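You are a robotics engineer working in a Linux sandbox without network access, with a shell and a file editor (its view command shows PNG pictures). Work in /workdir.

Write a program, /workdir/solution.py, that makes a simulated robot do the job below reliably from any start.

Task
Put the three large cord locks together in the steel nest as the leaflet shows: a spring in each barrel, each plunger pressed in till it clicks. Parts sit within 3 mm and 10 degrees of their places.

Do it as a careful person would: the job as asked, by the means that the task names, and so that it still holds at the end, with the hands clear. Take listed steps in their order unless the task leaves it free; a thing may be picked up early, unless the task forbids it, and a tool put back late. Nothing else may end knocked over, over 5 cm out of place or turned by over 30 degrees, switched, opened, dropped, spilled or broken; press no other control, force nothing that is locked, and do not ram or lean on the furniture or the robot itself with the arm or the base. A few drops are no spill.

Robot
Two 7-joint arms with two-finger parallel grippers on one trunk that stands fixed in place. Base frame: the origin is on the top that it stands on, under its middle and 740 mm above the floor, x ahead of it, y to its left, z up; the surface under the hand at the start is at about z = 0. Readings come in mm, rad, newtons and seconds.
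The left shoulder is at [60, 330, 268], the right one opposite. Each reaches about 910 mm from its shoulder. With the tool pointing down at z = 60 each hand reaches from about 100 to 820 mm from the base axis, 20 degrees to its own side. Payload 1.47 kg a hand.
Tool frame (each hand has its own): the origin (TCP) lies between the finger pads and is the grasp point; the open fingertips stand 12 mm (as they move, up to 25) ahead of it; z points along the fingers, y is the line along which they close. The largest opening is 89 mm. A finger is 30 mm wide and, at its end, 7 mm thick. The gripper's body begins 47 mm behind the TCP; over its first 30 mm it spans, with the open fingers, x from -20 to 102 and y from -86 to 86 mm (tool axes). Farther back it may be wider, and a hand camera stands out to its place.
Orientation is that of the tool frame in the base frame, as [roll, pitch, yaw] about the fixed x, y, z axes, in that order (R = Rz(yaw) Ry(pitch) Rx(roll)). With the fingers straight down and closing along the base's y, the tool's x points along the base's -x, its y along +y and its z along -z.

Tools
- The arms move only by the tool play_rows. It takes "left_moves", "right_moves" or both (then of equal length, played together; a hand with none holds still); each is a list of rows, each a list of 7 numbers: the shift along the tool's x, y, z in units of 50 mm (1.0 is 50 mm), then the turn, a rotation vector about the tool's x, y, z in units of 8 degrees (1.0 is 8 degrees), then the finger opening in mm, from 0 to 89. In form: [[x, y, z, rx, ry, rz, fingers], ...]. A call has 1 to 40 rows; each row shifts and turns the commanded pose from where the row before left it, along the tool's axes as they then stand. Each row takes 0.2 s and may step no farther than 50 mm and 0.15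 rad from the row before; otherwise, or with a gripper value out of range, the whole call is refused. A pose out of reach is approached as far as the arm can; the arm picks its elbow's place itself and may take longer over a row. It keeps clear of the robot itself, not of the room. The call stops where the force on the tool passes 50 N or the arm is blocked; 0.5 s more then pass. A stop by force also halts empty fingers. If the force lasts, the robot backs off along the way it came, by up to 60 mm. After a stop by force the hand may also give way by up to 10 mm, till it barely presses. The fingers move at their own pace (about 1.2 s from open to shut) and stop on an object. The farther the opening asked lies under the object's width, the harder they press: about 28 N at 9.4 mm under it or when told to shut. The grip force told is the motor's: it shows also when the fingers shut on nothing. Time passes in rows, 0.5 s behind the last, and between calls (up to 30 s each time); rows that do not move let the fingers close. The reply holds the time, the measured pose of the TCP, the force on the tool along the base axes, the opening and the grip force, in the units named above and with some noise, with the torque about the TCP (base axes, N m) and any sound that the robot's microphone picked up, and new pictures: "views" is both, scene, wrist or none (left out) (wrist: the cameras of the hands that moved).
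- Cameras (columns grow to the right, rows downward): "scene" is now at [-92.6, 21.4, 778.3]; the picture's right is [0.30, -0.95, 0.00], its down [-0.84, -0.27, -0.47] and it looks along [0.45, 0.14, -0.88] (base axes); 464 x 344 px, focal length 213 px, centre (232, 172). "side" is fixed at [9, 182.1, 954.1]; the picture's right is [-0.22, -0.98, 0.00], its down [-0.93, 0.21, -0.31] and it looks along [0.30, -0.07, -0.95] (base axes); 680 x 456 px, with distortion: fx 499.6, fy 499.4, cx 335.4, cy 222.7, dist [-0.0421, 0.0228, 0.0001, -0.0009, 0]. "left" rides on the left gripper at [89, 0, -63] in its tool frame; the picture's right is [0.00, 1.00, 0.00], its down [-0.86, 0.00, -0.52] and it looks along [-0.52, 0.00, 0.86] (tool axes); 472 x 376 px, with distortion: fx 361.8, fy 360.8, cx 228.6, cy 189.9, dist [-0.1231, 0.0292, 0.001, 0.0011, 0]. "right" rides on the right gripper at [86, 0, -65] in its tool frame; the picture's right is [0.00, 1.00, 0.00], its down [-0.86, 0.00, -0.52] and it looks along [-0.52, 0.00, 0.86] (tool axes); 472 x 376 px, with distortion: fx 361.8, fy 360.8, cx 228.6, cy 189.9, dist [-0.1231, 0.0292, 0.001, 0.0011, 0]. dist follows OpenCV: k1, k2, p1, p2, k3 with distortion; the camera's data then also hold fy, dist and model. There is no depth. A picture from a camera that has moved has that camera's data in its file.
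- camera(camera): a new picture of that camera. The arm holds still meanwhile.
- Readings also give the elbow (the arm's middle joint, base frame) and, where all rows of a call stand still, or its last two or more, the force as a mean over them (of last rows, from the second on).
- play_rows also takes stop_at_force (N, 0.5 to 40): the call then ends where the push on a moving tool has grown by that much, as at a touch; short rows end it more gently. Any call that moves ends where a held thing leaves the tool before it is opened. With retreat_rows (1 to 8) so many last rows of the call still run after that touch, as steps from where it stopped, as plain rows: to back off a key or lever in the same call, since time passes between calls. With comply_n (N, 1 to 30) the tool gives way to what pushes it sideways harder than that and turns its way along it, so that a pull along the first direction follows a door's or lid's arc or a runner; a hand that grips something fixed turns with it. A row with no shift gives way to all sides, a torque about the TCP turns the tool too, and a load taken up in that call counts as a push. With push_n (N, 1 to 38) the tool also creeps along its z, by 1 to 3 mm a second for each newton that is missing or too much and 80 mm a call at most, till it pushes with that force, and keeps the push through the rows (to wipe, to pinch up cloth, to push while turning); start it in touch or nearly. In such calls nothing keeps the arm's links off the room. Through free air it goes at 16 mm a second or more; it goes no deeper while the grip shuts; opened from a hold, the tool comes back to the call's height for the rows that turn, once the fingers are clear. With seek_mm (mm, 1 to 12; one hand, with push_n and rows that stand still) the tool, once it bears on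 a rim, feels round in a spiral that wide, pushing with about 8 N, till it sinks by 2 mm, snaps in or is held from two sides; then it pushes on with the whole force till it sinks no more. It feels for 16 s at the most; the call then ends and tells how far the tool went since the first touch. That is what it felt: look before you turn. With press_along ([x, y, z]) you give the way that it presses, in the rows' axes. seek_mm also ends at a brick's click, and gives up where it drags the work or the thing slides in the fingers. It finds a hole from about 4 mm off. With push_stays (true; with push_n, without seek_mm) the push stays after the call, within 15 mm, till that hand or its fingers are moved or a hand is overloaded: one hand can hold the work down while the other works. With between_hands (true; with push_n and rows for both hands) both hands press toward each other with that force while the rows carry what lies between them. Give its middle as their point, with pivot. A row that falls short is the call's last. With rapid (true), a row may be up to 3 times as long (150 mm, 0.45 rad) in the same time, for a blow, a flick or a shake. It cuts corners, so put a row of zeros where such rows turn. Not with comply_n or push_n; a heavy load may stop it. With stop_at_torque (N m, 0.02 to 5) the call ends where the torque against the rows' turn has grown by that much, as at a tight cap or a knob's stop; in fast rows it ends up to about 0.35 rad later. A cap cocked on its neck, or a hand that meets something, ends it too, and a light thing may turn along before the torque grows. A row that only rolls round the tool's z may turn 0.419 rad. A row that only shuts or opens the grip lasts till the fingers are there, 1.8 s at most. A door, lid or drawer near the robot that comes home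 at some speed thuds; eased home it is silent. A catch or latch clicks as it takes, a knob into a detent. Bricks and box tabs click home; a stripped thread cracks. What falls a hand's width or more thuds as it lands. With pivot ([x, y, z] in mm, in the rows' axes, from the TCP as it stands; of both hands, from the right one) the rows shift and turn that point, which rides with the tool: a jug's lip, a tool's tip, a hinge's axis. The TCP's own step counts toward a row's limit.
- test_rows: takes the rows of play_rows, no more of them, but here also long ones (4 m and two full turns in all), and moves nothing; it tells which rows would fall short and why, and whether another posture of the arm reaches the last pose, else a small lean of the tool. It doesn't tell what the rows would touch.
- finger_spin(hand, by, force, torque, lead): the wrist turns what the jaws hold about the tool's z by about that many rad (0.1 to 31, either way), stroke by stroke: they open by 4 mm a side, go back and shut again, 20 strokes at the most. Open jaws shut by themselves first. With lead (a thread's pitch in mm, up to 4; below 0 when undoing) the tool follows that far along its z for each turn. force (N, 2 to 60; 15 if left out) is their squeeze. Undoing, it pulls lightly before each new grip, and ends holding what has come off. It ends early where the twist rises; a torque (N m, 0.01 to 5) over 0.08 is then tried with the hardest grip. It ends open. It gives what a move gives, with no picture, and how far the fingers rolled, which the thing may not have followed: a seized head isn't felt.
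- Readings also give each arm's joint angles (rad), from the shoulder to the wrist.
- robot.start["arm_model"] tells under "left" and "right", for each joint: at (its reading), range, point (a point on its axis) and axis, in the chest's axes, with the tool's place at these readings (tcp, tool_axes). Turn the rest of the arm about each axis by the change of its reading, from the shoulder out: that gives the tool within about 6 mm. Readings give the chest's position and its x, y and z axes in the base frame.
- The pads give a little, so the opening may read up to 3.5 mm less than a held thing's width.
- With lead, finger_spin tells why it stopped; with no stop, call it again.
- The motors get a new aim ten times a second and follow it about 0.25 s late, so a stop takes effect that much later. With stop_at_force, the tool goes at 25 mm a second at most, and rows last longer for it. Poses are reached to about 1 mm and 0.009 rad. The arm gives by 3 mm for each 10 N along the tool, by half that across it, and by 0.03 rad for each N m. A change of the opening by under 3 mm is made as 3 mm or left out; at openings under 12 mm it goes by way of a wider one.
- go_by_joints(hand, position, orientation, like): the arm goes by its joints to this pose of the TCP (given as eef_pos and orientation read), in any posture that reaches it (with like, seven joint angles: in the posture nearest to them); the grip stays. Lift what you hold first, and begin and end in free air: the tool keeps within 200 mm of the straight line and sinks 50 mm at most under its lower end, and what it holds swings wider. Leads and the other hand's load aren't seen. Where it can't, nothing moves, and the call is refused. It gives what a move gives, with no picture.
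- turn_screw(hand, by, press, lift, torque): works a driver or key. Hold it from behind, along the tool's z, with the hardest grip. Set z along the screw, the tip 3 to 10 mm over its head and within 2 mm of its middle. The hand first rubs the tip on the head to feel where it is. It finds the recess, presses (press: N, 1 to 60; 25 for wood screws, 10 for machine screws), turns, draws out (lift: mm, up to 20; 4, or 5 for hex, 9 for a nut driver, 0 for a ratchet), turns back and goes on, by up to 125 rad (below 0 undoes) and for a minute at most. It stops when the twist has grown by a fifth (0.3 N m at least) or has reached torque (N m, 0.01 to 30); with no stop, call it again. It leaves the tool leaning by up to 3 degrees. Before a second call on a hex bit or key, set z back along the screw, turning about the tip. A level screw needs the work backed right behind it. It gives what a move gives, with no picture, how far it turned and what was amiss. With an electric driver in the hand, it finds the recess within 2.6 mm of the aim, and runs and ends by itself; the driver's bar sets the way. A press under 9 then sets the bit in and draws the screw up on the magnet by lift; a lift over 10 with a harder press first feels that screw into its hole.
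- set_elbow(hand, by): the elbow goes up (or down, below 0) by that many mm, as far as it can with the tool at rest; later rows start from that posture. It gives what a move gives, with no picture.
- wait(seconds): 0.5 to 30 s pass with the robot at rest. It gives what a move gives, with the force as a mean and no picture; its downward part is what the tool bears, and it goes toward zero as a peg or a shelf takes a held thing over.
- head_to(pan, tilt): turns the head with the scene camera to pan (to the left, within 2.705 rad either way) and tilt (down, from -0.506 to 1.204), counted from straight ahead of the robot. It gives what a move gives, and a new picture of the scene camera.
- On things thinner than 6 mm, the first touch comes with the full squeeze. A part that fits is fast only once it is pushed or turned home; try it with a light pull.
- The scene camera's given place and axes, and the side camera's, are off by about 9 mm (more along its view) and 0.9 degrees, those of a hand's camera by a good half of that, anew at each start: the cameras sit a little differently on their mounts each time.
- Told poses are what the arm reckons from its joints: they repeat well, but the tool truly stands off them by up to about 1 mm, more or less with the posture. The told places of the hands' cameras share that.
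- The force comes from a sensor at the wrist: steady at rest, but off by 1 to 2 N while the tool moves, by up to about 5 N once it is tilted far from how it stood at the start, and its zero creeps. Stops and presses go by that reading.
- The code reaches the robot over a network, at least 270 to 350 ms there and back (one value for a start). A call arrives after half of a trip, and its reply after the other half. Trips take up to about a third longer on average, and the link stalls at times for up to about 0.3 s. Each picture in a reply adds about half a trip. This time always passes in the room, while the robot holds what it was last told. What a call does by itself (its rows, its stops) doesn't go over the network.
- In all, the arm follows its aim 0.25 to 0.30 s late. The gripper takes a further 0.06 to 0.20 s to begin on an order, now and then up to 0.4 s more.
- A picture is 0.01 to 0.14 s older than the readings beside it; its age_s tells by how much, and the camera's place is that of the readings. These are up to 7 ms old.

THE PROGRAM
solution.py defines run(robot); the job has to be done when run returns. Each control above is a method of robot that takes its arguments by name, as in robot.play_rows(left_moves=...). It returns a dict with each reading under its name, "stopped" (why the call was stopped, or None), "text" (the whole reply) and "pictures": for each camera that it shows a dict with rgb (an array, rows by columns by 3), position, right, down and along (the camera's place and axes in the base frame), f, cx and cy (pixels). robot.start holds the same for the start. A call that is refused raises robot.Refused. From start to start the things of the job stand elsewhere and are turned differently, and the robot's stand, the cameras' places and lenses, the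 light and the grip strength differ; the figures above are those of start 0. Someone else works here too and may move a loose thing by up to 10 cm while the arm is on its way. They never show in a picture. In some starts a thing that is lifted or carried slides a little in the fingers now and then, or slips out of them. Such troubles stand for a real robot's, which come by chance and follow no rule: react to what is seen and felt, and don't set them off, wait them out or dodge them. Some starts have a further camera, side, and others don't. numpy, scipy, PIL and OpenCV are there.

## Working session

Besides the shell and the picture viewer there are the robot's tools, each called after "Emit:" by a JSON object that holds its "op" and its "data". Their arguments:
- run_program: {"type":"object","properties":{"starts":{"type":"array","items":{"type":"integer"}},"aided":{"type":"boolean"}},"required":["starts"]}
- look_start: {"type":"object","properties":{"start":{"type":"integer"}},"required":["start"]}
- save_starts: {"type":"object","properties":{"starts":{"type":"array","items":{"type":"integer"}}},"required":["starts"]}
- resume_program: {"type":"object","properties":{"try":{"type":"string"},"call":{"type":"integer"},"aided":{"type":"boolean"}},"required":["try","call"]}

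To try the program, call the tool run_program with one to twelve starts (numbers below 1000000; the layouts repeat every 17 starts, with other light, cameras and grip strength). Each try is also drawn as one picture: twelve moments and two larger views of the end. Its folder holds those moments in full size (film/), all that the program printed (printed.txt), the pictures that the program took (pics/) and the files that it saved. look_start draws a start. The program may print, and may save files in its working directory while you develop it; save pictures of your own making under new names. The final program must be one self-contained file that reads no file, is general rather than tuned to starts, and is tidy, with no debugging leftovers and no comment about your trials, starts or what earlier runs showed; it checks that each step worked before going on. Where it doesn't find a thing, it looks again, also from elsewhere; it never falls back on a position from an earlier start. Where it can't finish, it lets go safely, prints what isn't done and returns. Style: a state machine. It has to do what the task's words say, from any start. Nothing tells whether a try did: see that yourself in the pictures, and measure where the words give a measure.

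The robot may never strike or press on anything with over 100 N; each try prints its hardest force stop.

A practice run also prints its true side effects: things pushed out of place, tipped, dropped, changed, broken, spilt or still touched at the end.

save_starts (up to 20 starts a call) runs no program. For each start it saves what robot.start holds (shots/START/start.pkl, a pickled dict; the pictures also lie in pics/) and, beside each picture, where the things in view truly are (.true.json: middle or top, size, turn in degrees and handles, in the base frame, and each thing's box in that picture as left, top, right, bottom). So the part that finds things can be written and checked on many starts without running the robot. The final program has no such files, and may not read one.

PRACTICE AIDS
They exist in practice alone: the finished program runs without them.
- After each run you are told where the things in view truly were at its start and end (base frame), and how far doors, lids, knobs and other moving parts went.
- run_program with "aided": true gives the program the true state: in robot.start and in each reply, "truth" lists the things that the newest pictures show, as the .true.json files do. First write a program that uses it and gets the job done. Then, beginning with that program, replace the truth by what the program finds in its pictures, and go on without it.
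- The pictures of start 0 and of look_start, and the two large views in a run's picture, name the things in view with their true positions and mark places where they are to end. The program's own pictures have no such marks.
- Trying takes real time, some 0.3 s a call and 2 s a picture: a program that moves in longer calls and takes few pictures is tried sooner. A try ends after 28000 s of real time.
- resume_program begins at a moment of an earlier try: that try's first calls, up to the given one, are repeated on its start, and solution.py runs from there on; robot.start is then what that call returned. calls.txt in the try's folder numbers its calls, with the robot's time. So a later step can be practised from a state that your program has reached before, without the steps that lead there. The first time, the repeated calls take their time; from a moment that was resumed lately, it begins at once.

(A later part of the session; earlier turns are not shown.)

```bash
cd /workdir && ls && cat build.sh && wc -l src/*.py
```

```text
bak
build.sh
cal1.pkl
cal1.py
cal2.pkl
cal2.py
cal3.py
core.py
crop.py
ed.py
kin0.py
mont.py
ortho.py
ov.py
ov2.py
pics
pics.py
prof.py
replay.py
runs
shots
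showlog.py
solution.py
src
start0
stats.py
summ.py
t1.py
t10.py
t11.py
t12.py
t13.py
t14.py
t15.py
t2.py
t3.py
t4.py
t4all.sh
t5.py
t6.py
t7.py
t8.py
t9.py
trunk.py
v
viz.py
#!/bin/bash
# build.sh [extra files]: concatenates src/NN_*.py (+ extras) into solution.py
cd /workdir; cat src/[0-9][0-9]_*.py "$@" > solution.py; cat src/[0-9][0-9]_*.py > core.py
    23 src/00_head.py
   111 src/10_geom.py
   161 src/20_arm.py
   140 src/25_shapes.py
   205 src/30_view.py
   170 src/40_find.py
   151 src/50_bench.py
   248 src/60_hand.py
    91 src/65_measure.py
   278 src/70_plan.py
   501 src/80_job.py
   110 src/dev.py
    24 src/e1.py
    38 src/e2.py
    48 src/e3.py
     8 src/h0.py
    20 src/h1.py
    21 src/h2.py
     8 src/h3.py
    31 src/h4.py
    51 src/h5.py
   112 src/h6.py
    63 src/xarm.py
    44 src/xbase.py
   108 src/xvis.py
  2765 total
```

```bash
cd /workdir && cat src/00_head.py src/10_geom.py src/20_arm.py
```

```text
"""Assemble three cord locks in the steel nest: barrels, then springs, then plungers pressed till they click.

Lengths are in mm and angles in rad. Poses are 4 x 4 matrices in the robot's base frame unless named otherwise.
"""
import itertools
import math
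from dataclasses import dataclass, replace
from functools import cached_property, lru_cache

import cv2
import numpy as np
from scipy import ndimage
from scipy.spatial.transform import Rotation

SIDES = ("left", "right")
UP = np.array([0.0, 0.0, 1.0])
rad = math.radians


class Setback(Exception):
    """A step did not work; the state machine looks again and retries."""


# ---------------------------------------------------------------- geometry

def axis_turn(angle, i, j):
    m = np.zeros(np.shape(angle) + (3, 3))
    m[..., 3 - i - j, 3 - i - j] = 1
    m[..., i, i] = m[..., j, j] = np.cos(angle)
    m[..., j, i] = np.sin(angle)
    m[..., i, j] = -np.sin(angle)
    return m


def rot_x(angle):
    return axis_turn(angle, 1, 2)


def rot_y(angle):
    return axis_turn(angle, 2, 0)


def rot_z(angle):
    return axis_turn(angle, 0, 1)


def from_rotvec(vector):
    return cv2.Rodrigues(np.asarray(vector, float))[0]


def to_rotvec(matrix):
    return cv2.Rodrigues(np.ascontiguousarray(matrix))[0].ravel()


def wrap(angle):
    return (angle + np.pi) % (2 * np.pi) - np.pi


def norm(v):
    return np.linalg.norm(v, axis=-1)


def unit(v):
    return v / (norm(v)[..., None] + 1e-12)


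def frame(turn=np.eye(3), place=(0, 0, 0)):
    pose = np.eye(4)
    pose[:3, :3], pose[:3, 3] = turn, place
    return pose


def shift(x=0.0, y=0.0, z=0.0):
    return frame(place=(x, y, z))


def planar(x, y, yaw, z=0.0):
    return frame(rot_z(yaw), (x, y, z))


def twist(six):
    """The pose given by a shift and a rotation vector."""
    return frame(from_rotvec(six[3:6]), six[:3])


def inv(pose):
    return frame(pose[:3, :3].T, -pose[:3, :3].T @ pose[:3, 3])


def apply(pose, points):
    return np.asarray(points, float) @ pose[:3, :3].T + pose[:3, 3]


def yaw_of(pose):
    return math.atan2(pose[1, 0], pose[0, 0])


def gap_between(a, b):
    """Distance and angle from one pose to another."""
    return norm(a[:3, 3] - b[:3, 3]), norm(to_rotvec(a[:3, :3].T @ b[:3, :3]))


def between(a, b, share):
    turn = a[:3, :3] @ from_rotvec(share * to_rotvec(a[:3, :3].T @ b[:3, :3]))
    return frame(turn, a[:3, 3] + share * (b[:3, 3] - a[:3, 3]))


def tool_turn(yaw, pitch=0.0):
    """Fingers down. Yaw is the heading from the camera to the fingers; pitch raises the camera's side."""
    return rot_z(yaw) @ rot_y(pitch) @ np.diag([-1.0, 1.0, -1.0])


def oblong(length, width, z, radius):
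    """A level loop: a rectangle with round corners."""
    t = np.linspace(0, np.pi / 2, 7)
    q = np.stack([length / 2 - radius + radius * np.cos(t), width / 2 - radius + radius * np.sin(t)], 1)
    return np.c_[np.vstack([q, q[::-1] * [-1, 1], -q, q[::-1] * [1, -1]]), np.full(28, float(z))]


def oval(length, width, z, power=2.5):
    """A level loop: an ellipse, squarer for powers above two."""
    t = np.linspace(0, 2 * np.pi, 32, endpoint=False)
    radius = (np.abs(np.cos(t)) ** power + np.abs(np.sin(t)) ** power) ** (-1 / power)
    return np.c_[length / 2 * radius * np.cos(t), width / 2 * radius * np.sin(t), np.full(32, float(z))]


def prism(*loops):
    return np.vstack([oval(*loop) for loop in loops])


def corners(xs, ys, zs):
    return np.array(list(itertools.product(xs, ys, zs)), float)


# ---------------------------------------------------------------- the arms

# Spheres round the right arm's links: link, centre from the link's origin with all joints at zero, radius.
LINK_SPHERES = np.array([
    (0, 0, 15, 0, 56), (1, 0, 80, 0, 56), (1, 0, 80, 70, 52), (1, 0, 50, 130, 52), (1, 0, 0, 170, 50),
    (2, 0, 0, 230, 48), (2, 25, 0, 265, 48), (2, 52, -15, 293, 52), (3, 0, -80, 0, 56), (3, -35, -80, 45, 52),
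    (3, -70, -75, 90, 52), (3, -77, -30, 110, 48), (3, -77, 0, 150, 45), (4, 0, 0, -150, 44), (4, 0, -20, -105, 42),
    (4, 0, -58, -60, 38), (4, 0, -62, 0, 44), (5, 0, 0, 0, 48), (5, -40, 0, 0, 44), (5, -76, 0, 0, 52),
    (5, -76, 0, 60, 44)], float)
# Spheres round the gripper's body, its camera and the block on its back, in the tool frame.
PALM_SPHERES = np.array([
    (0, 0, -150, 42), (0, 14, -112, 41), (0, -14, -112, 41), (0, 28, -78, 30), (0, -28, -78, 30), (0, 0, -78, 30),
    (89, 0, -69, 23), (72, 0, -96, 14), (52, 0, -120, 16),
    (-47, 10, -88, 10), (-47, -10, -88, 10), (-47, 10, -110, 10), (-47, -10, -110, 10)], float)
JOINT_GIVE = np.array([1.8, 1.9, 0.5, 0.7, 2.0, 3.6, 3.6]) * 1e-6    # rad for each N mm
FULL_OPENING = 89.0


def tip_reach(opening):
    """How far the fingertips stand ahead of the TCP; they swing on 55 mm links."""
    return math.sqrt(55 ** 2 - (opening / 2 - 9) ** 2) - 30.0


@lru_cache(maxsize=None)
def finger_spheres(opening):
    tip, half = tip_reach(opening), opening / 2
    one = [(x, half + 3.5, tip - 3.5 - z, 3.5) for x in (-12.5, -6.25, 0, 6.25, 12.5) for z in (0, 8, 17, 26, 35)]
    one += [(0, half + 6.5, tip - z, 7.8) for z in (14.5, 26, 38)]
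    one += [(0, half + 12, tip - 52, 18), (0, half + 27, tip - 68, 19), (0, half / 2 + 36, -68, 21)]
    return np.vstack([one, np.array(one) * [1, -1, 1, 1]])


def finger_solids(opening):
    """The pad, plate and rib of each finger as convex solids in the tool frame."""
    tip, solids = tip_reach(opening), []
    for width, radius, inner, outer, back in ((29.2, 2.7, 0, 2.05, 1.2), (31.9, 3.85, 2.05, 6.9, 0),
                                              (15.6, 7.8, 6.9, 13.9, 6.8)):
        x, z, _ = oblong(width, 100, 0, radius).T
        z = np.maximum(z + tip - back - 50, tip - 42)
        for side in (1, -1):
            solids.append(np.vstack([np.c_[x, np.full(28, side * (opening / 2 + y)), z] for y in (inner, outer)]))
    return solids


class Arm:
    """Kinematics of one arm: seven joints that turn about z and y in turn."""

    def __init__(self, start, side):
        model = start["arm_model"][side]
        chest, origin = np.array(start["chest axes"]).T, np.array(start["chest position"])
        points = np.vstack([model["point"], model["tcp"]]) @ chest.T + origin
        axes = unit(np.array(model["axis"]) @ chest.T)
        tool = chest @ np.array(model["tool_axes"]).T
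        for i in reversed(range(7)):
            back = from_rotvec(-axes[i] * model["at"][i])
            points[i + 1:] = (points[i + 1:] - points[i]) @ back.T + points[i]
            axes[i + 1:] = axes[i + 1:] @ back.T
            tool = back @ tool
        self.sign = np.sign(axes.sum(1))
        self.limits = np.array(model["range"])
        self.shoulder, self.tool = points[0], np.round(tool)
        self.upper, self.fore, self.hand = ((points[j] - points[i]) * [1, 0, 1] for i, j in ((0, 3), (3, 4), (4, 7)))
        self.sphere_link = LINK_SPHERES[:, 0].astype(int)
        self.sphere_place = LINK_SPHERES[:, 1:4] * [1, self.sign[0], 1]

    def links(self, q):
        """Turn and origin of each link; the last origin is the TCP."""
        turns, turn = [], np.eye(3)
        for i in range(7):
            turn = turn @ (rot_y if i % 2 else rot_z)(q[..., i] * self.sign[i])
            turns.append(turn)
        shoulder = np.broadcast_to(self.shoulder, q.shape[:-1] + (3,))
        elbow = shoulder + turns[2] @ self.upper
        wrist = elbow + turns[3] @ self.fore
        origins = [shoulder, shoulder, shoulder, elbow, wrist, wrist, wrist + turns[5] @ self.hand]
        return np.stack(turns, -3), np.stack(origins, -2)

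    def pose(self, q):
        turns, origins = self.links(q)
        return frame(turns[6] @ self.tool, origins[6])

    def spheres(self, q, on_tool):
        """Centres and radii of the link spheres followed by those given in the tool frame."""
        turns, origins = self.links(q)
        links = origins[..., self.sphere_link, :] + np.einsum(
            "...kij,kj->...ki", turns[..., self.sphere_link, :, :], self.sphere_place)
        tool = origins[..., 6:, :] + on_tool[:, :3] @ np.swapaxes(turns[..., 6, :, :] @ self.tool, -1, -2)
        return np.concatenate([links, tool], -2), np.r_[LINK_SPHERES[:, 4], on_tool[:, 3]]

    def levers(self, q, point):
        """How a point that rides with the tool moves with each joint, and each joint's axis."""
        turns, origins = self.links(q)
        axes = np.array([turns[i, :, 1 if i % 2 else 2] * self.sign[i] for i in range(7)])
        return np.cross(axes, point - origins), axes

    def give(self, q, point):
        """The matrix that turns a force on a point of the tool into how far that point gives way."""
        levers, _ = self.levers(q, point)
        return levers.T * JOINT_GIVE @ levers

    def room_to_limits(self, q):
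        return np.minimum(q - self.limits[:, 0], self.limits[:, 1] - q)

    def postures(self, pose):
        """The joint angles that reach a pose, one set for each angle of the last joint, and their elbow swivels."""
        q7 = np.tile(np.arange(-2.8, 2.801, 0.02), 2)
        branch = np.repeat([1, -1], len(q7) // 2)
        link6 = pose[:3, :3] @ self.tool.T @ rot_z(-q7)
        reach = pose[:3, 3] - link6 @ self.hand - self.shoulder
        upper, fore = norm(self.upper), norm(self.fore)
        with np.errstate(invalid="ignore", divide="ignore"):
            q4 = np.arccos((norm(reach) ** 2 - upper ** 2 - fore ** 2) / (2 * upper * fore))
            q4 += math.atan2(*self.upper[::2]) - math.atan2(*self.fore[::2])
            along3 = unit(self.upper + rot_y(q4) @ self.fore)
            side3 = np.broadcast_to([0.0, 1.0, 0.0], along3.shape)
            out3 = np.cross(along3, side3)
            along = unit(reach)
            side = unit(np.cross(UP, along))
            out = np.cross(along, side)
            axis5, axis6 = rot_y(q4)[:, :, 2], link6[:, :, 1]
            a, b = (out * axis6).sum(1), (side * axis6).sum(1)
            c = -(axis5 * along3).sum(1) * (along * axis6).sum(1) / (axis5 * out3).sum(1)
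            swivel = wrap(np.arctan2(b, a) + branch * np.arccos(c / np.hypot(a, b)))
        out = np.cos(swivel)[:, None] * out + np.sin(swivel)[:, None] * side
        link3 = np.stack([along, out, np.cross(out, along)], -1) @ np.stack([along3, out3, side3], -2)
        wrist = np.swapaxes(link3 @ rot_y(q4), -1, -2) @ link6
        q = np.stack([np.arctan2(link3[:, 1, 2], link3[:, 0, 2]), np.arccos(np.clip(link3[:, 2, 2], -1, 1)),
                      np.arctan2(link3[:, 2, 1], -link3[:, 2, 0]), q4, np.arctan2(-wrist[:, 0, 1], wrist[:, 1, 1]),
                      np.arctan2(-wrist[:, 2, 0], wrist[:, 2, 2]), q7], 1)
        leaning_back = np.c_[wrap(q[:, 0] + np.pi), -q[:, 1], wrap(q[:, 2] + np.pi), q[:, 3:]]
        q, swivel = np.vstack([q, leaning_back]) * self.sign, np.tile(swivel, 2)
        good = (self.room_to_limits(q) > 0.08).all(1) & (np.abs(swivel) < 1.2)
        return q[good], swivel[good]

    def awkwardness(self, q, swivel):
        near_limit = np.maximum(0.5 - self.room_to_limits(q), 0) * [1, 1, 1, 0.5, 1, 1, 1]
        stretched = np.maximum(0.95 - q[:, 3], 0)
        wrist_in_line = np.maximum(0.35 - np.abs(q[:, 5]), 0)
        return (1.5 * swivel ** 2 + 0.12 * q[:, 2] ** 2 + 0.1 * q[:, 4] ** 2 + 8 * (near_limit ** 2).sum(1)
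                + 8 * stretched ** 2 + 8 * wrist_in_line ** 2 + 0.3 * (q[:, 5] < 0))

    def follow(self, q, goal):
        """The postures on a straight move with the least joint motion, or None if a joint runs out."""
        start = self.pose(q)
        distance, angle = gap_between(start, goal)
        steps, path = max(1, math.ceil(max(distance / 8, angle / 0.1))), [q]
        for step in range(1, steps + 1):
            aim = between(start, goal, step / steps)
            for _ in range(2):
                pose = self.pose(q)
                levers, axes = self.levers(q, pose[:3, 3])
                jacobian = np.vstack([levers.T / 300, axes.T])
                miss = np.r_[(aim - pose)[:3, 3] / 300, to_rotvec(aim[:3, :3] @ pose[:3, :3].T)]
                q = q + jacobian.T @ np.linalg.solve(jacobian @ jacobian.T + 1e-4 * np.eye(6), miss)
            path.append(q)
        path = np.array(path)
        if norm(miss) > 0.01 or self.room_to_limits(path).min() < 0.04 or np.abs(np.diff(path, axis=0)).max() > 0.3:
            return None
        return path
```

```bash
cd /workdir && cat src/25_shapes.py src/30_view.py
```

```text
# ---------------------------------------------------------------- the parts and the obstacles

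NEST_LENGTH, NEST_WIDTH, NEST_TOP = 169.3, 43.7, 20.0
POCKET_PITCH, POCKET_FLOOR = 42.0, 6.0
RACK_TOP = 18.0
LEAFLET_WIDTH, LEAFLET_HEIGHT, LEAFLET_DEPTH, LEAFLET_LEAN = 420.0, 265.0, 193.0, rad(30)

# Weights on red, green and blue that make a thing brighter than what lies round it.
CUE_STEEL = (-0.5, 0.0, 1.0)
CUE_BLUE = (-0.7, -0.3, 0.6)
CUE_DARK = (-0.5, -0.5, 0.0)
CUE_HOLLOW = (0.0, -0.5, -0.5)


class Box:
    """An obstacle, with the margin to keep from it."""

    def __init__(self, pose, xs, ys, zs, margin):
        self.corners = apply(pose, corners(xs, ys, zs))
        self.pose = frame(pose[:3, :3], self.corners.mean(0))
        self.half, self.margin = np.ptp([xs, ys, zs], axis=1) / 2, margin

    def with_margin(self, margin):
        return Box(self.pose, *np.c_[-self.half, self.half], margin)

    def spans(self, point, border=0.0):
        """Whether a point lies over or under the box."""
        return (np.abs(apply(inv(self.pose), point)[:2]) < self.half[:2] - border).all()

    def grown(self, by):
        return apply(self.pose, corners(*np.c_[-self.half - by, self.half + by]))


def centred(size):
    return -size / 2, size / 2


class Obstacles:
    def __init__(self, boxes, spheres=np.zeros((0, 4))):
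        backs = [inv(box.pose) for box in boxes] + [shift(*-sphere[:3]) for sphere in spheres]
        self.backs = np.vstack([back[:3] for back in backs])
        self.halves = np.vstack([[box.half for box in boxes], np.zeros((len(spheres), 3))]).ravel()
        self.margins = np.r_[[box.margin for box in boxes], spheres[:, 3]]

    def room(self, centres, radii):
        """The least gap between a set of spheres and the obstacles, margins taken off."""
        outside = np.maximum(np.abs(centres @ self.backs[:, :3].T + self.backs[:, 3]) - self.halves, 0) ** 2
        gaps = np.sqrt(outside[..., 0::3] + outside[..., 1::3] + outside[..., 2::3]) - self.margins
        return (gaps.min(-1) - radii).min(-1)


class Shape:
    """A kind of part. Its frame has the foot at the origin, z up as assembled and x along the oval's length."""

    def __init__(self, name, solids, cue, bite, station, slopes=(0, 0), openings=()):
        self.name, self.solids, self.cue, self.openings = name, solids, cue, openings
        self.bite = bite          # how far the fingers reach down a standing part
        self.station = station    # how far from its top a lying part is pinched
        points = np.vstack(solids)
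        self.length, self.width, self.height = np.ptp(points, axis=0)
        turns = {"upright": np.eye(3), "inverted": rot_x(np.pi),
                 "flat": rot_y(np.pi / 2 - slopes[0]) @ rot_z(np.pi / 2), "edge": rot_y(np.pi / 2 - slopes[1])}
        self.rests = {}
        for rest, turn in turns.items():
            middle = turn @ UP * self.height / 2
            self.rests[rest] = frame(turn, (-middle[0], -middle[1], -(points @ turn.T)[:, 2].min()))

    def at(self, pose):
        return [apply(pose, solid) for solid in self.solids]

    def box(self, pose, margin=1.0):
        return Box(pose, centred(self.length), centred(self.width), (0, self.height), margin)


def barrel_openings():
    """The mouth, the two slots and the four cord holes: each one's rim and the way it faces."""
    slot = corners([9.75], (-1.5, 1.5), (20, 30))
    x, z, _ = oval(7.3, 7.3, 0, 2).T
    holes = [np.c_[x, 7.32 * (1 - np.abs(x / 9.85) ** 2.5) ** 0.4, z + level] for level in (18, 28)]
    sides = [(slot, np.array([1, 0, 0]))] + [(hole, np.array([0, 1, 0])) for hole in holes]
    return [(oval(12.8, 9.2, 34.9), UP)] + sides + [(rim * [-1, -1, 1], -facing) for rim, facing in sides]


BARREL = Shape("barrel", [prism((17.1, 12.05, 0), (19.7, 14.65, 1.3), (19.7, 14.65, 35.05), (18, 12.95, 35.9))],
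               CUE_BLUE, bite=11.0, station=5.0, openings=barrel_openings())
SPRING = Shape("spring", [prism((7.8, 7.8, 0, 2), (7.8, 7.8, 13.6, 2))], CUE_STEEL, bite=6.0, station=2.5)
PLUNGER = Shape("plunger", [prism((9.3, 6.1, 0), (11.65, 8.45, 1.2), (11.65, 8.45, 22.1)),
                            prism((17.8, 13.6, 22.1), (17.8, 13.6, 29.15), (15.2, 11, 30.45))],
                CUE_BLUE, bite=7.5, station=5.3, slopes=(rad(6.3), rad(8)))
LEAFLET_ORDER = (BARREL, SPRING, PLUNGER)
MOUTH = POCKET_FLOOR + BARREL.height
BORE_FLOOR = POCKET_FLOOR + 4.7
SEATS = {BARREL: POCKET_FLOOR, SPRING: BORE_FLOOR, PLUNGER: BORE_FLOOR + SPRING.height}    # where each foot comes to rest


@dataclass(eq=False)
class Part:
    """A loose part: how it rests and where. A lying part's top points along the x of its spot."""
    shape: Shape
    rest: str
    spot: np.ndarray
    seen_from: float = math.inf

    @property
    def pose(self):
        return self.spot @ self.shape.rests[self.rest]

    @property
    def solids(self):
        return self.shape.at(self.pose)

    @property
    def middle(self):
        return apply(self.pose, UP * self.shape.height / 2)

    @property
    def lying(self):
        return self.rest in ("flat", "edge")

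    def __str__(self):
        return f"{self.shape.name} ({self.rest}) at ({self.spot[0, 3]:.0f}, {self.spot[1, 3]:.0f})"


TRUNK = [Box(np.eye(4), centred(104), centred(104), (0, 90), 5), Box(np.eye(4), (-115, 80), centred(56), (85, 112), 4),
         Box(np.eye(4), (-130, 22), centred(56), (112, 900), 15)]
ARM_FOOT = [prism((136, 136, 0, 2), (136, 136, 14, 2)), prism((110, 110, 0, 2), (110, 110, 230, 2))]
TABLE = Box(np.eye(4), centred(4000), centred(4000), (-500, 0), 0)
POCKET_RIM = oval(24.2, 17.7, 0)
NEST_RIM = oblong(NEST_LENGTH, NEST_WIDTH, NEST_TOP, 3.2)


def leaflet_panels(pose, margin=6.0):
    """The two sides of the folded card; the pose lies on the middle of its front foot."""
    ridge = LEAFLET_HEIGHT * math.tan(LEAFLET_LEAN)
    back_lean = math.atan2(LEAFLET_DEPTH - ridge, LEAFLET_HEIGHT)
    return [Box(pose @ frame(rot_x(-lean), (0, foot, 0)), centred(LEAFLET_WIDTH), (0, 1),
                (0, LEAFLET_HEIGHT / math.cos(lean)), margin)
            for foot, lean in ((0, LEAFLET_LEAN), (LEAFLET_DEPTH, -back_lean))]


# ---------------------------------------------------------------- pictures and outline fitting

class View:
    """One picture with its lens. `told` is the camera's given pose and `pose` the corrected one."""

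    def __init__(self, picture, hand=None):
        self.rgb = np.asarray(picture["rgb"], np.float32)
        axes = np.array([picture["right"], picture["down"], picture["along"]], float).T
        self.told = frame(Rotation.from_matrix(axes).as_matrix(), picture["position"])
        self.focal = np.array([picture["f"], picture.get("fy", picture["f"])], float)
        self.centre = np.array([picture["cx"], picture["cy"]], float)
        self.distortion = np.array(picture.get("dist", np.zeros(5)), float)
        self.size = np.array(self.rgb.shape[1::-1])
        self.hand = hand
        self.opening = hand.opening if hand else None
        self.robot_solids, self.load_solids = [], []

    @property
    def pose(self):
        return self.told @ self.hand.correction if self.hand else self.told

    @property
    def tool(self):
        return self.told @ inv(self.hand.mount)

    def pixels(self, seen):
        """Pixels of points given in the camera's frame."""
        x, y = seen[..., 0] / seen[..., 2], seen[..., 1] / seen[..., 2]
        k1, k2, p1, p2, k3 = self.distortion
        r = x * x + y * y
        gain = 1 + r * (k1 + r * (k2 + r * k3))
        bent = [x * gain + 2 * p1 * x * y + p2 * (r + 2 * x * x), y * gain + p1 * (r + 2 * y * y) + 2 * p2 * x * y]
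        return np.stack(bent, -1) * self.focal + self.centre

    def project(self, points):
        """Pixels of points in the base frame; those far out of view land at (-100, -100)."""
        seen = apply(inv(self.pose), points)
        ahead = seen[..., 2:] > np.maximum(norm(seen[..., :2])[..., None] / 1.8, 5)
        return np.where(ahead, self.pixels(np.where(ahead, seen, 1.0)), -100.0)

    def shows(self, points, border=5):
        uv = self.project(points)
        return ((uv > border) & (uv < self.size - 1 - border)).all(-1)

    def on_level(self, uv, z):
        """Where the rays through these pixels meet the level z."""
        uv = np.asarray(uv, float)
        ray = np.concatenate([(uv - self.centre) / self.focal, np.ones_like(uv[..., :1])], -1)
        for _ in range(8):
            ray[..., :2] += (uv - self.pixels(ray)) / self.focal
        ray, eye = ray @ self.pose[:3, :3].T, self.pose[:3, 3]
        return eye + ray * (z - eye[2]) / np.minimum(ray[..., 2:], -0.02)

    def sample(self, image, points, outside=0.0):
        uv = self.project(points).astype(np.float32)
        flat = uv if uv.ndim == 3 else uv.reshape(1, -1, 2)
        values = cv2.remap(image.astype(np.float32), flat, None, cv2.INTER_LINEAR, borderValue=outside)
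        return values.reshape(uv.shape[:-1] + image.shape[2:])

    def mask(self, solids, grow=0):
        """The pixels that convex solids in the base frame cover."""
        mask = np.zeros(self.rgb.shape[:2], np.uint8)
        for solid in solids:
            seen = apply(inv(self.pose), solid)
            if seen[:, 2].max() < 10:
                continue
            seen[:, 2] = np.maximum(seen[:, 2], 10)
            polygon = hull_of(seen)[1] / HULL_SCALE
            t = np.linspace(0, 1, 12, endpoint=False)[:, None]
            rim = (polygon[:, None] * (1 - t) + np.roll(polygon, -1, 0)[:, None] * t).reshape(-1, 2)
            rim = rim / np.maximum(norm(rim)[:, None] / 1.8, 1)
            cv2.fillPoly(mask, [np.round(self.pixels(np.c_[rim, np.ones(len(rim))]) * 8).astype(np.int32)], 1, shift=3)
        if grow:
            mask = cv2.dilate(mask, cv2.getStructuringElement(cv2.MORPH_ELLIPSE, (2 * grow + 1,) * 2))
        return mask > 0

    def finger_solids(self):
        """What of its own gripper a hand's camera sees, in the base frame."""
        if not self.hand:
            return []
        half, tip = self.opening / 2, tip_reach(self.opening)
        roots = [corners((-17, 19), (s * half, s * (half + 45)), (tip - 38, tip - 60)) for s in (1, -1)]
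        return [apply(self.tool, solid) for solid in finger_solids(self.opening) + roots]

    @cached_property
    def tones(self):
        """Logs of blue over green, red over green and green, each less that of the table's wood."""
        r, g, b = np.log(cv2.GaussianBlur(self.rgb, (0, 0), 0.7) + 8).transpose(2, 0, 1)
        tones = np.dstack([b - g, r - g, g])
        wood = (b - g < -0.45) & (r - g > 0)
        return tones - (np.median(tones[wood], 0) if wood.mean() > 0.02 else np.float32([-0.7, 0.17, 5.0]))


HULL_SCALE = 360.0


def hull_of(seen):
    """Indices and undistorted picture places of the corners of a solid's outline."""
    flat = (seen[:, :2] / seen[:, 2:] * HULL_SCALE).astype(np.float32)
    order = cv2.convexHull(flat, returnPoints=False).ravel()
    return order, flat[order]


def depth_inside(polygon, points):
    edge = unit(np.roll(polygon, -1, 0) - polygon)
    return ((points[:, None] - polygon) * edge[:, ::-1] * [-1, 1]).sum(2).min(1)


def outline(view, solids, blockers):
    """Marks along the visible outline of convex solids: two corner indices, the share between, pixel and normal."""
    if min(solid[:, 2].min() for solid in solids) < 5:
        return [np.zeros(0)] * 5
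    hulls = [hull_of(solid) for solid in solids]
    covers = [hull_of(solid)[1] for solid in blockers if solid[:, 2].min() > 5]
    marks, first = [], 0
    for k, (order, polygon) in enumerate(hulls):
        run = np.r_[0, np.cumsum(norm(np.roll(polygon, -1, 0) - polygon))]
        count = int(np.clip(run[-1] / 2.5, 12, 400))
        at = (np.arange(count) + 0.5) * run[-1] / count
        edge = np.searchsorted(run, at) - 1
        i, j = order[edge], order[(edge + 1) % len(order)]
        a, b = solids[k][i], solids[k][j]
        share = (at - run[edge]) / (run[edge + 1] - run[edge])
        share = (share * a[:, 2] / (share * a[:, 2] + (1 - share) * b[:, 2]))[:, None]
        seen = a + share * (b - a)
        flat, uv = seen[:, :2] / seen[:, 2:] * HULL_SCALE, view.pixels(seen)
        normal = unit(view.pixels(seen + 0.01 * (b - a)) - uv)[:, ::-1] * [1, -1]
        keep = ((uv > 4) & (uv < view.size - 5)).all(1) & (norm(flat) < 1.2 * HULL_SCALE)
        for other, (_, polygon) in enumerate(hulls):
            if other != k:
                keep &= depth_inside(polygon, flat) < -1.5
        for polygon in covers:
            keep &= depth_inside(polygon, flat) < -3
        marks.append([v[keep] for v in (i + first, j + first, share, uv, normal)])
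        first += len(solids[k])
    return [np.concatenate(v) for v in zip(*marks)]


def find_edges(cue, uv, normal, reach):
    """For each mark, how far out along its normal the cue drops, and by how much."""
    t = np.arange(-reach - 2.0, reach + 2.01, 0.5)
    line, side = uv[:, None] + t[:, None] * normal[:, None], (normal[:, ::-1] * [1, -1])[:, None]
    profile = np.mean([cv2.remap(cue, (line + s * side).astype(np.float32), None, cv2.INTER_CUBIC,
                                 borderMode=cv2.BORDER_REPLICATE) for s in (-1, 0, 1)], 0)
    drop, t = (profile[:, :-4] + profile[:, 1:-3] - profile[:, 3:-1] - profile[:, 4:]) / 2, t[2:-2]
    inner = drop[:, 1:-1]
    peaks = inner * ((inner >= drop[:, :-2]) & (inner >= drop[:, 2:]) & (inner > 0))
    best, rows = np.argmax(peaks * np.exp(-(t[1:-1] / reach) ** 2), 1), np.arange(len(uv))
    before, peak, after = (drop[rows, best + k] for k in range(3))
    fine = np.clip(0.5 * (after - before) / np.maximum(2 * peak - before - after, 1e-6), -1, 1)
    return t[best + 1] + 0.5 * fine, peaks[rows, best]


class Sight:
    """An outline to look for: `solids` and `blockers` map the fit's parameters to solids in the camera's frame.

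    The cue is a grey picture, or the weights on red, green and blue that make one, in which the thing is bright.
    """

    def __init__(self, view, cue, solids, blockers=lambda x: (), weight=1.0, contrast=8.0):
        self.view, self.solids, self.blockers = view, solids, blockers
        self.cue = np.float32(cue) if np.ndim(cue) == 2 else view.rgb @ np.float32(cue)
        self.weight, self.contrast = weight, contrast
        self.marks = self.hits = 0

    @property
    def match(self):
        return self.hits / max(self.marks, 1)


def fit(sights, guess, spread, reaches):
    """The parameters that lay the outlines on the pictures' edges, with `spread` as the guess's uncertainty."""
    guess, spread = np.array(guess, float), np.array(spread, float)
    x, nudges = guess.copy(), np.diag(np.minimum(spread / 100, 1e-3))
    for reach in reaches:
        found = []
        for sight in sights:
            i, j, share, uv, normal = outline(sight.view, sight.solids(x), sight.blockers(x))
            sight.marks, sight.hits = len(uv), 0
            if len(uv):
                offset, drop = find_edges(sight.cue, uv, normal, reach)
                trust = sight.weight * np.clip(drop / sight.contrast - 0.5, 0, 1)
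                sight.hits = int(((np.abs(offset) < 1) & (trust > 0)).sum())
                found.append((sight, i, j, share, uv + offset[:, None] * normal, normal, trust))
        if not found:
            break

        def misses(x):
            each = []
            for sight, i, j, share, uv, normal, _ in found:
                v = np.vstack(sight.solids(x))
                each.append(((sight.view.pixels(v[i] + share * (v[j] - v[i])) - uv) * normal).sum(1))
            return np.concatenate(each)

        miss, trust = misses(x), np.concatenate([f[-1] for f in found])
        jacobian = np.stack([(misses(x + nudge) - miss) / nudge.sum() for nudge in nudges], 1)
        step = np.zeros(len(x))
        for scale in np.geomspace(reach, max(0.6, reach / 5), 6):
            weight = trust / (1 + ((miss + jacobian @ step) / scale) ** 2) ** 2
            step = -np.linalg.solve(jacobian.T @ (weight[:, None] * jacobian) + np.diag(spread ** -2),
                                    jacobian.T @ (weight * miss) + (x - guess) / spread ** 2)
        x = x + step
    return x
```

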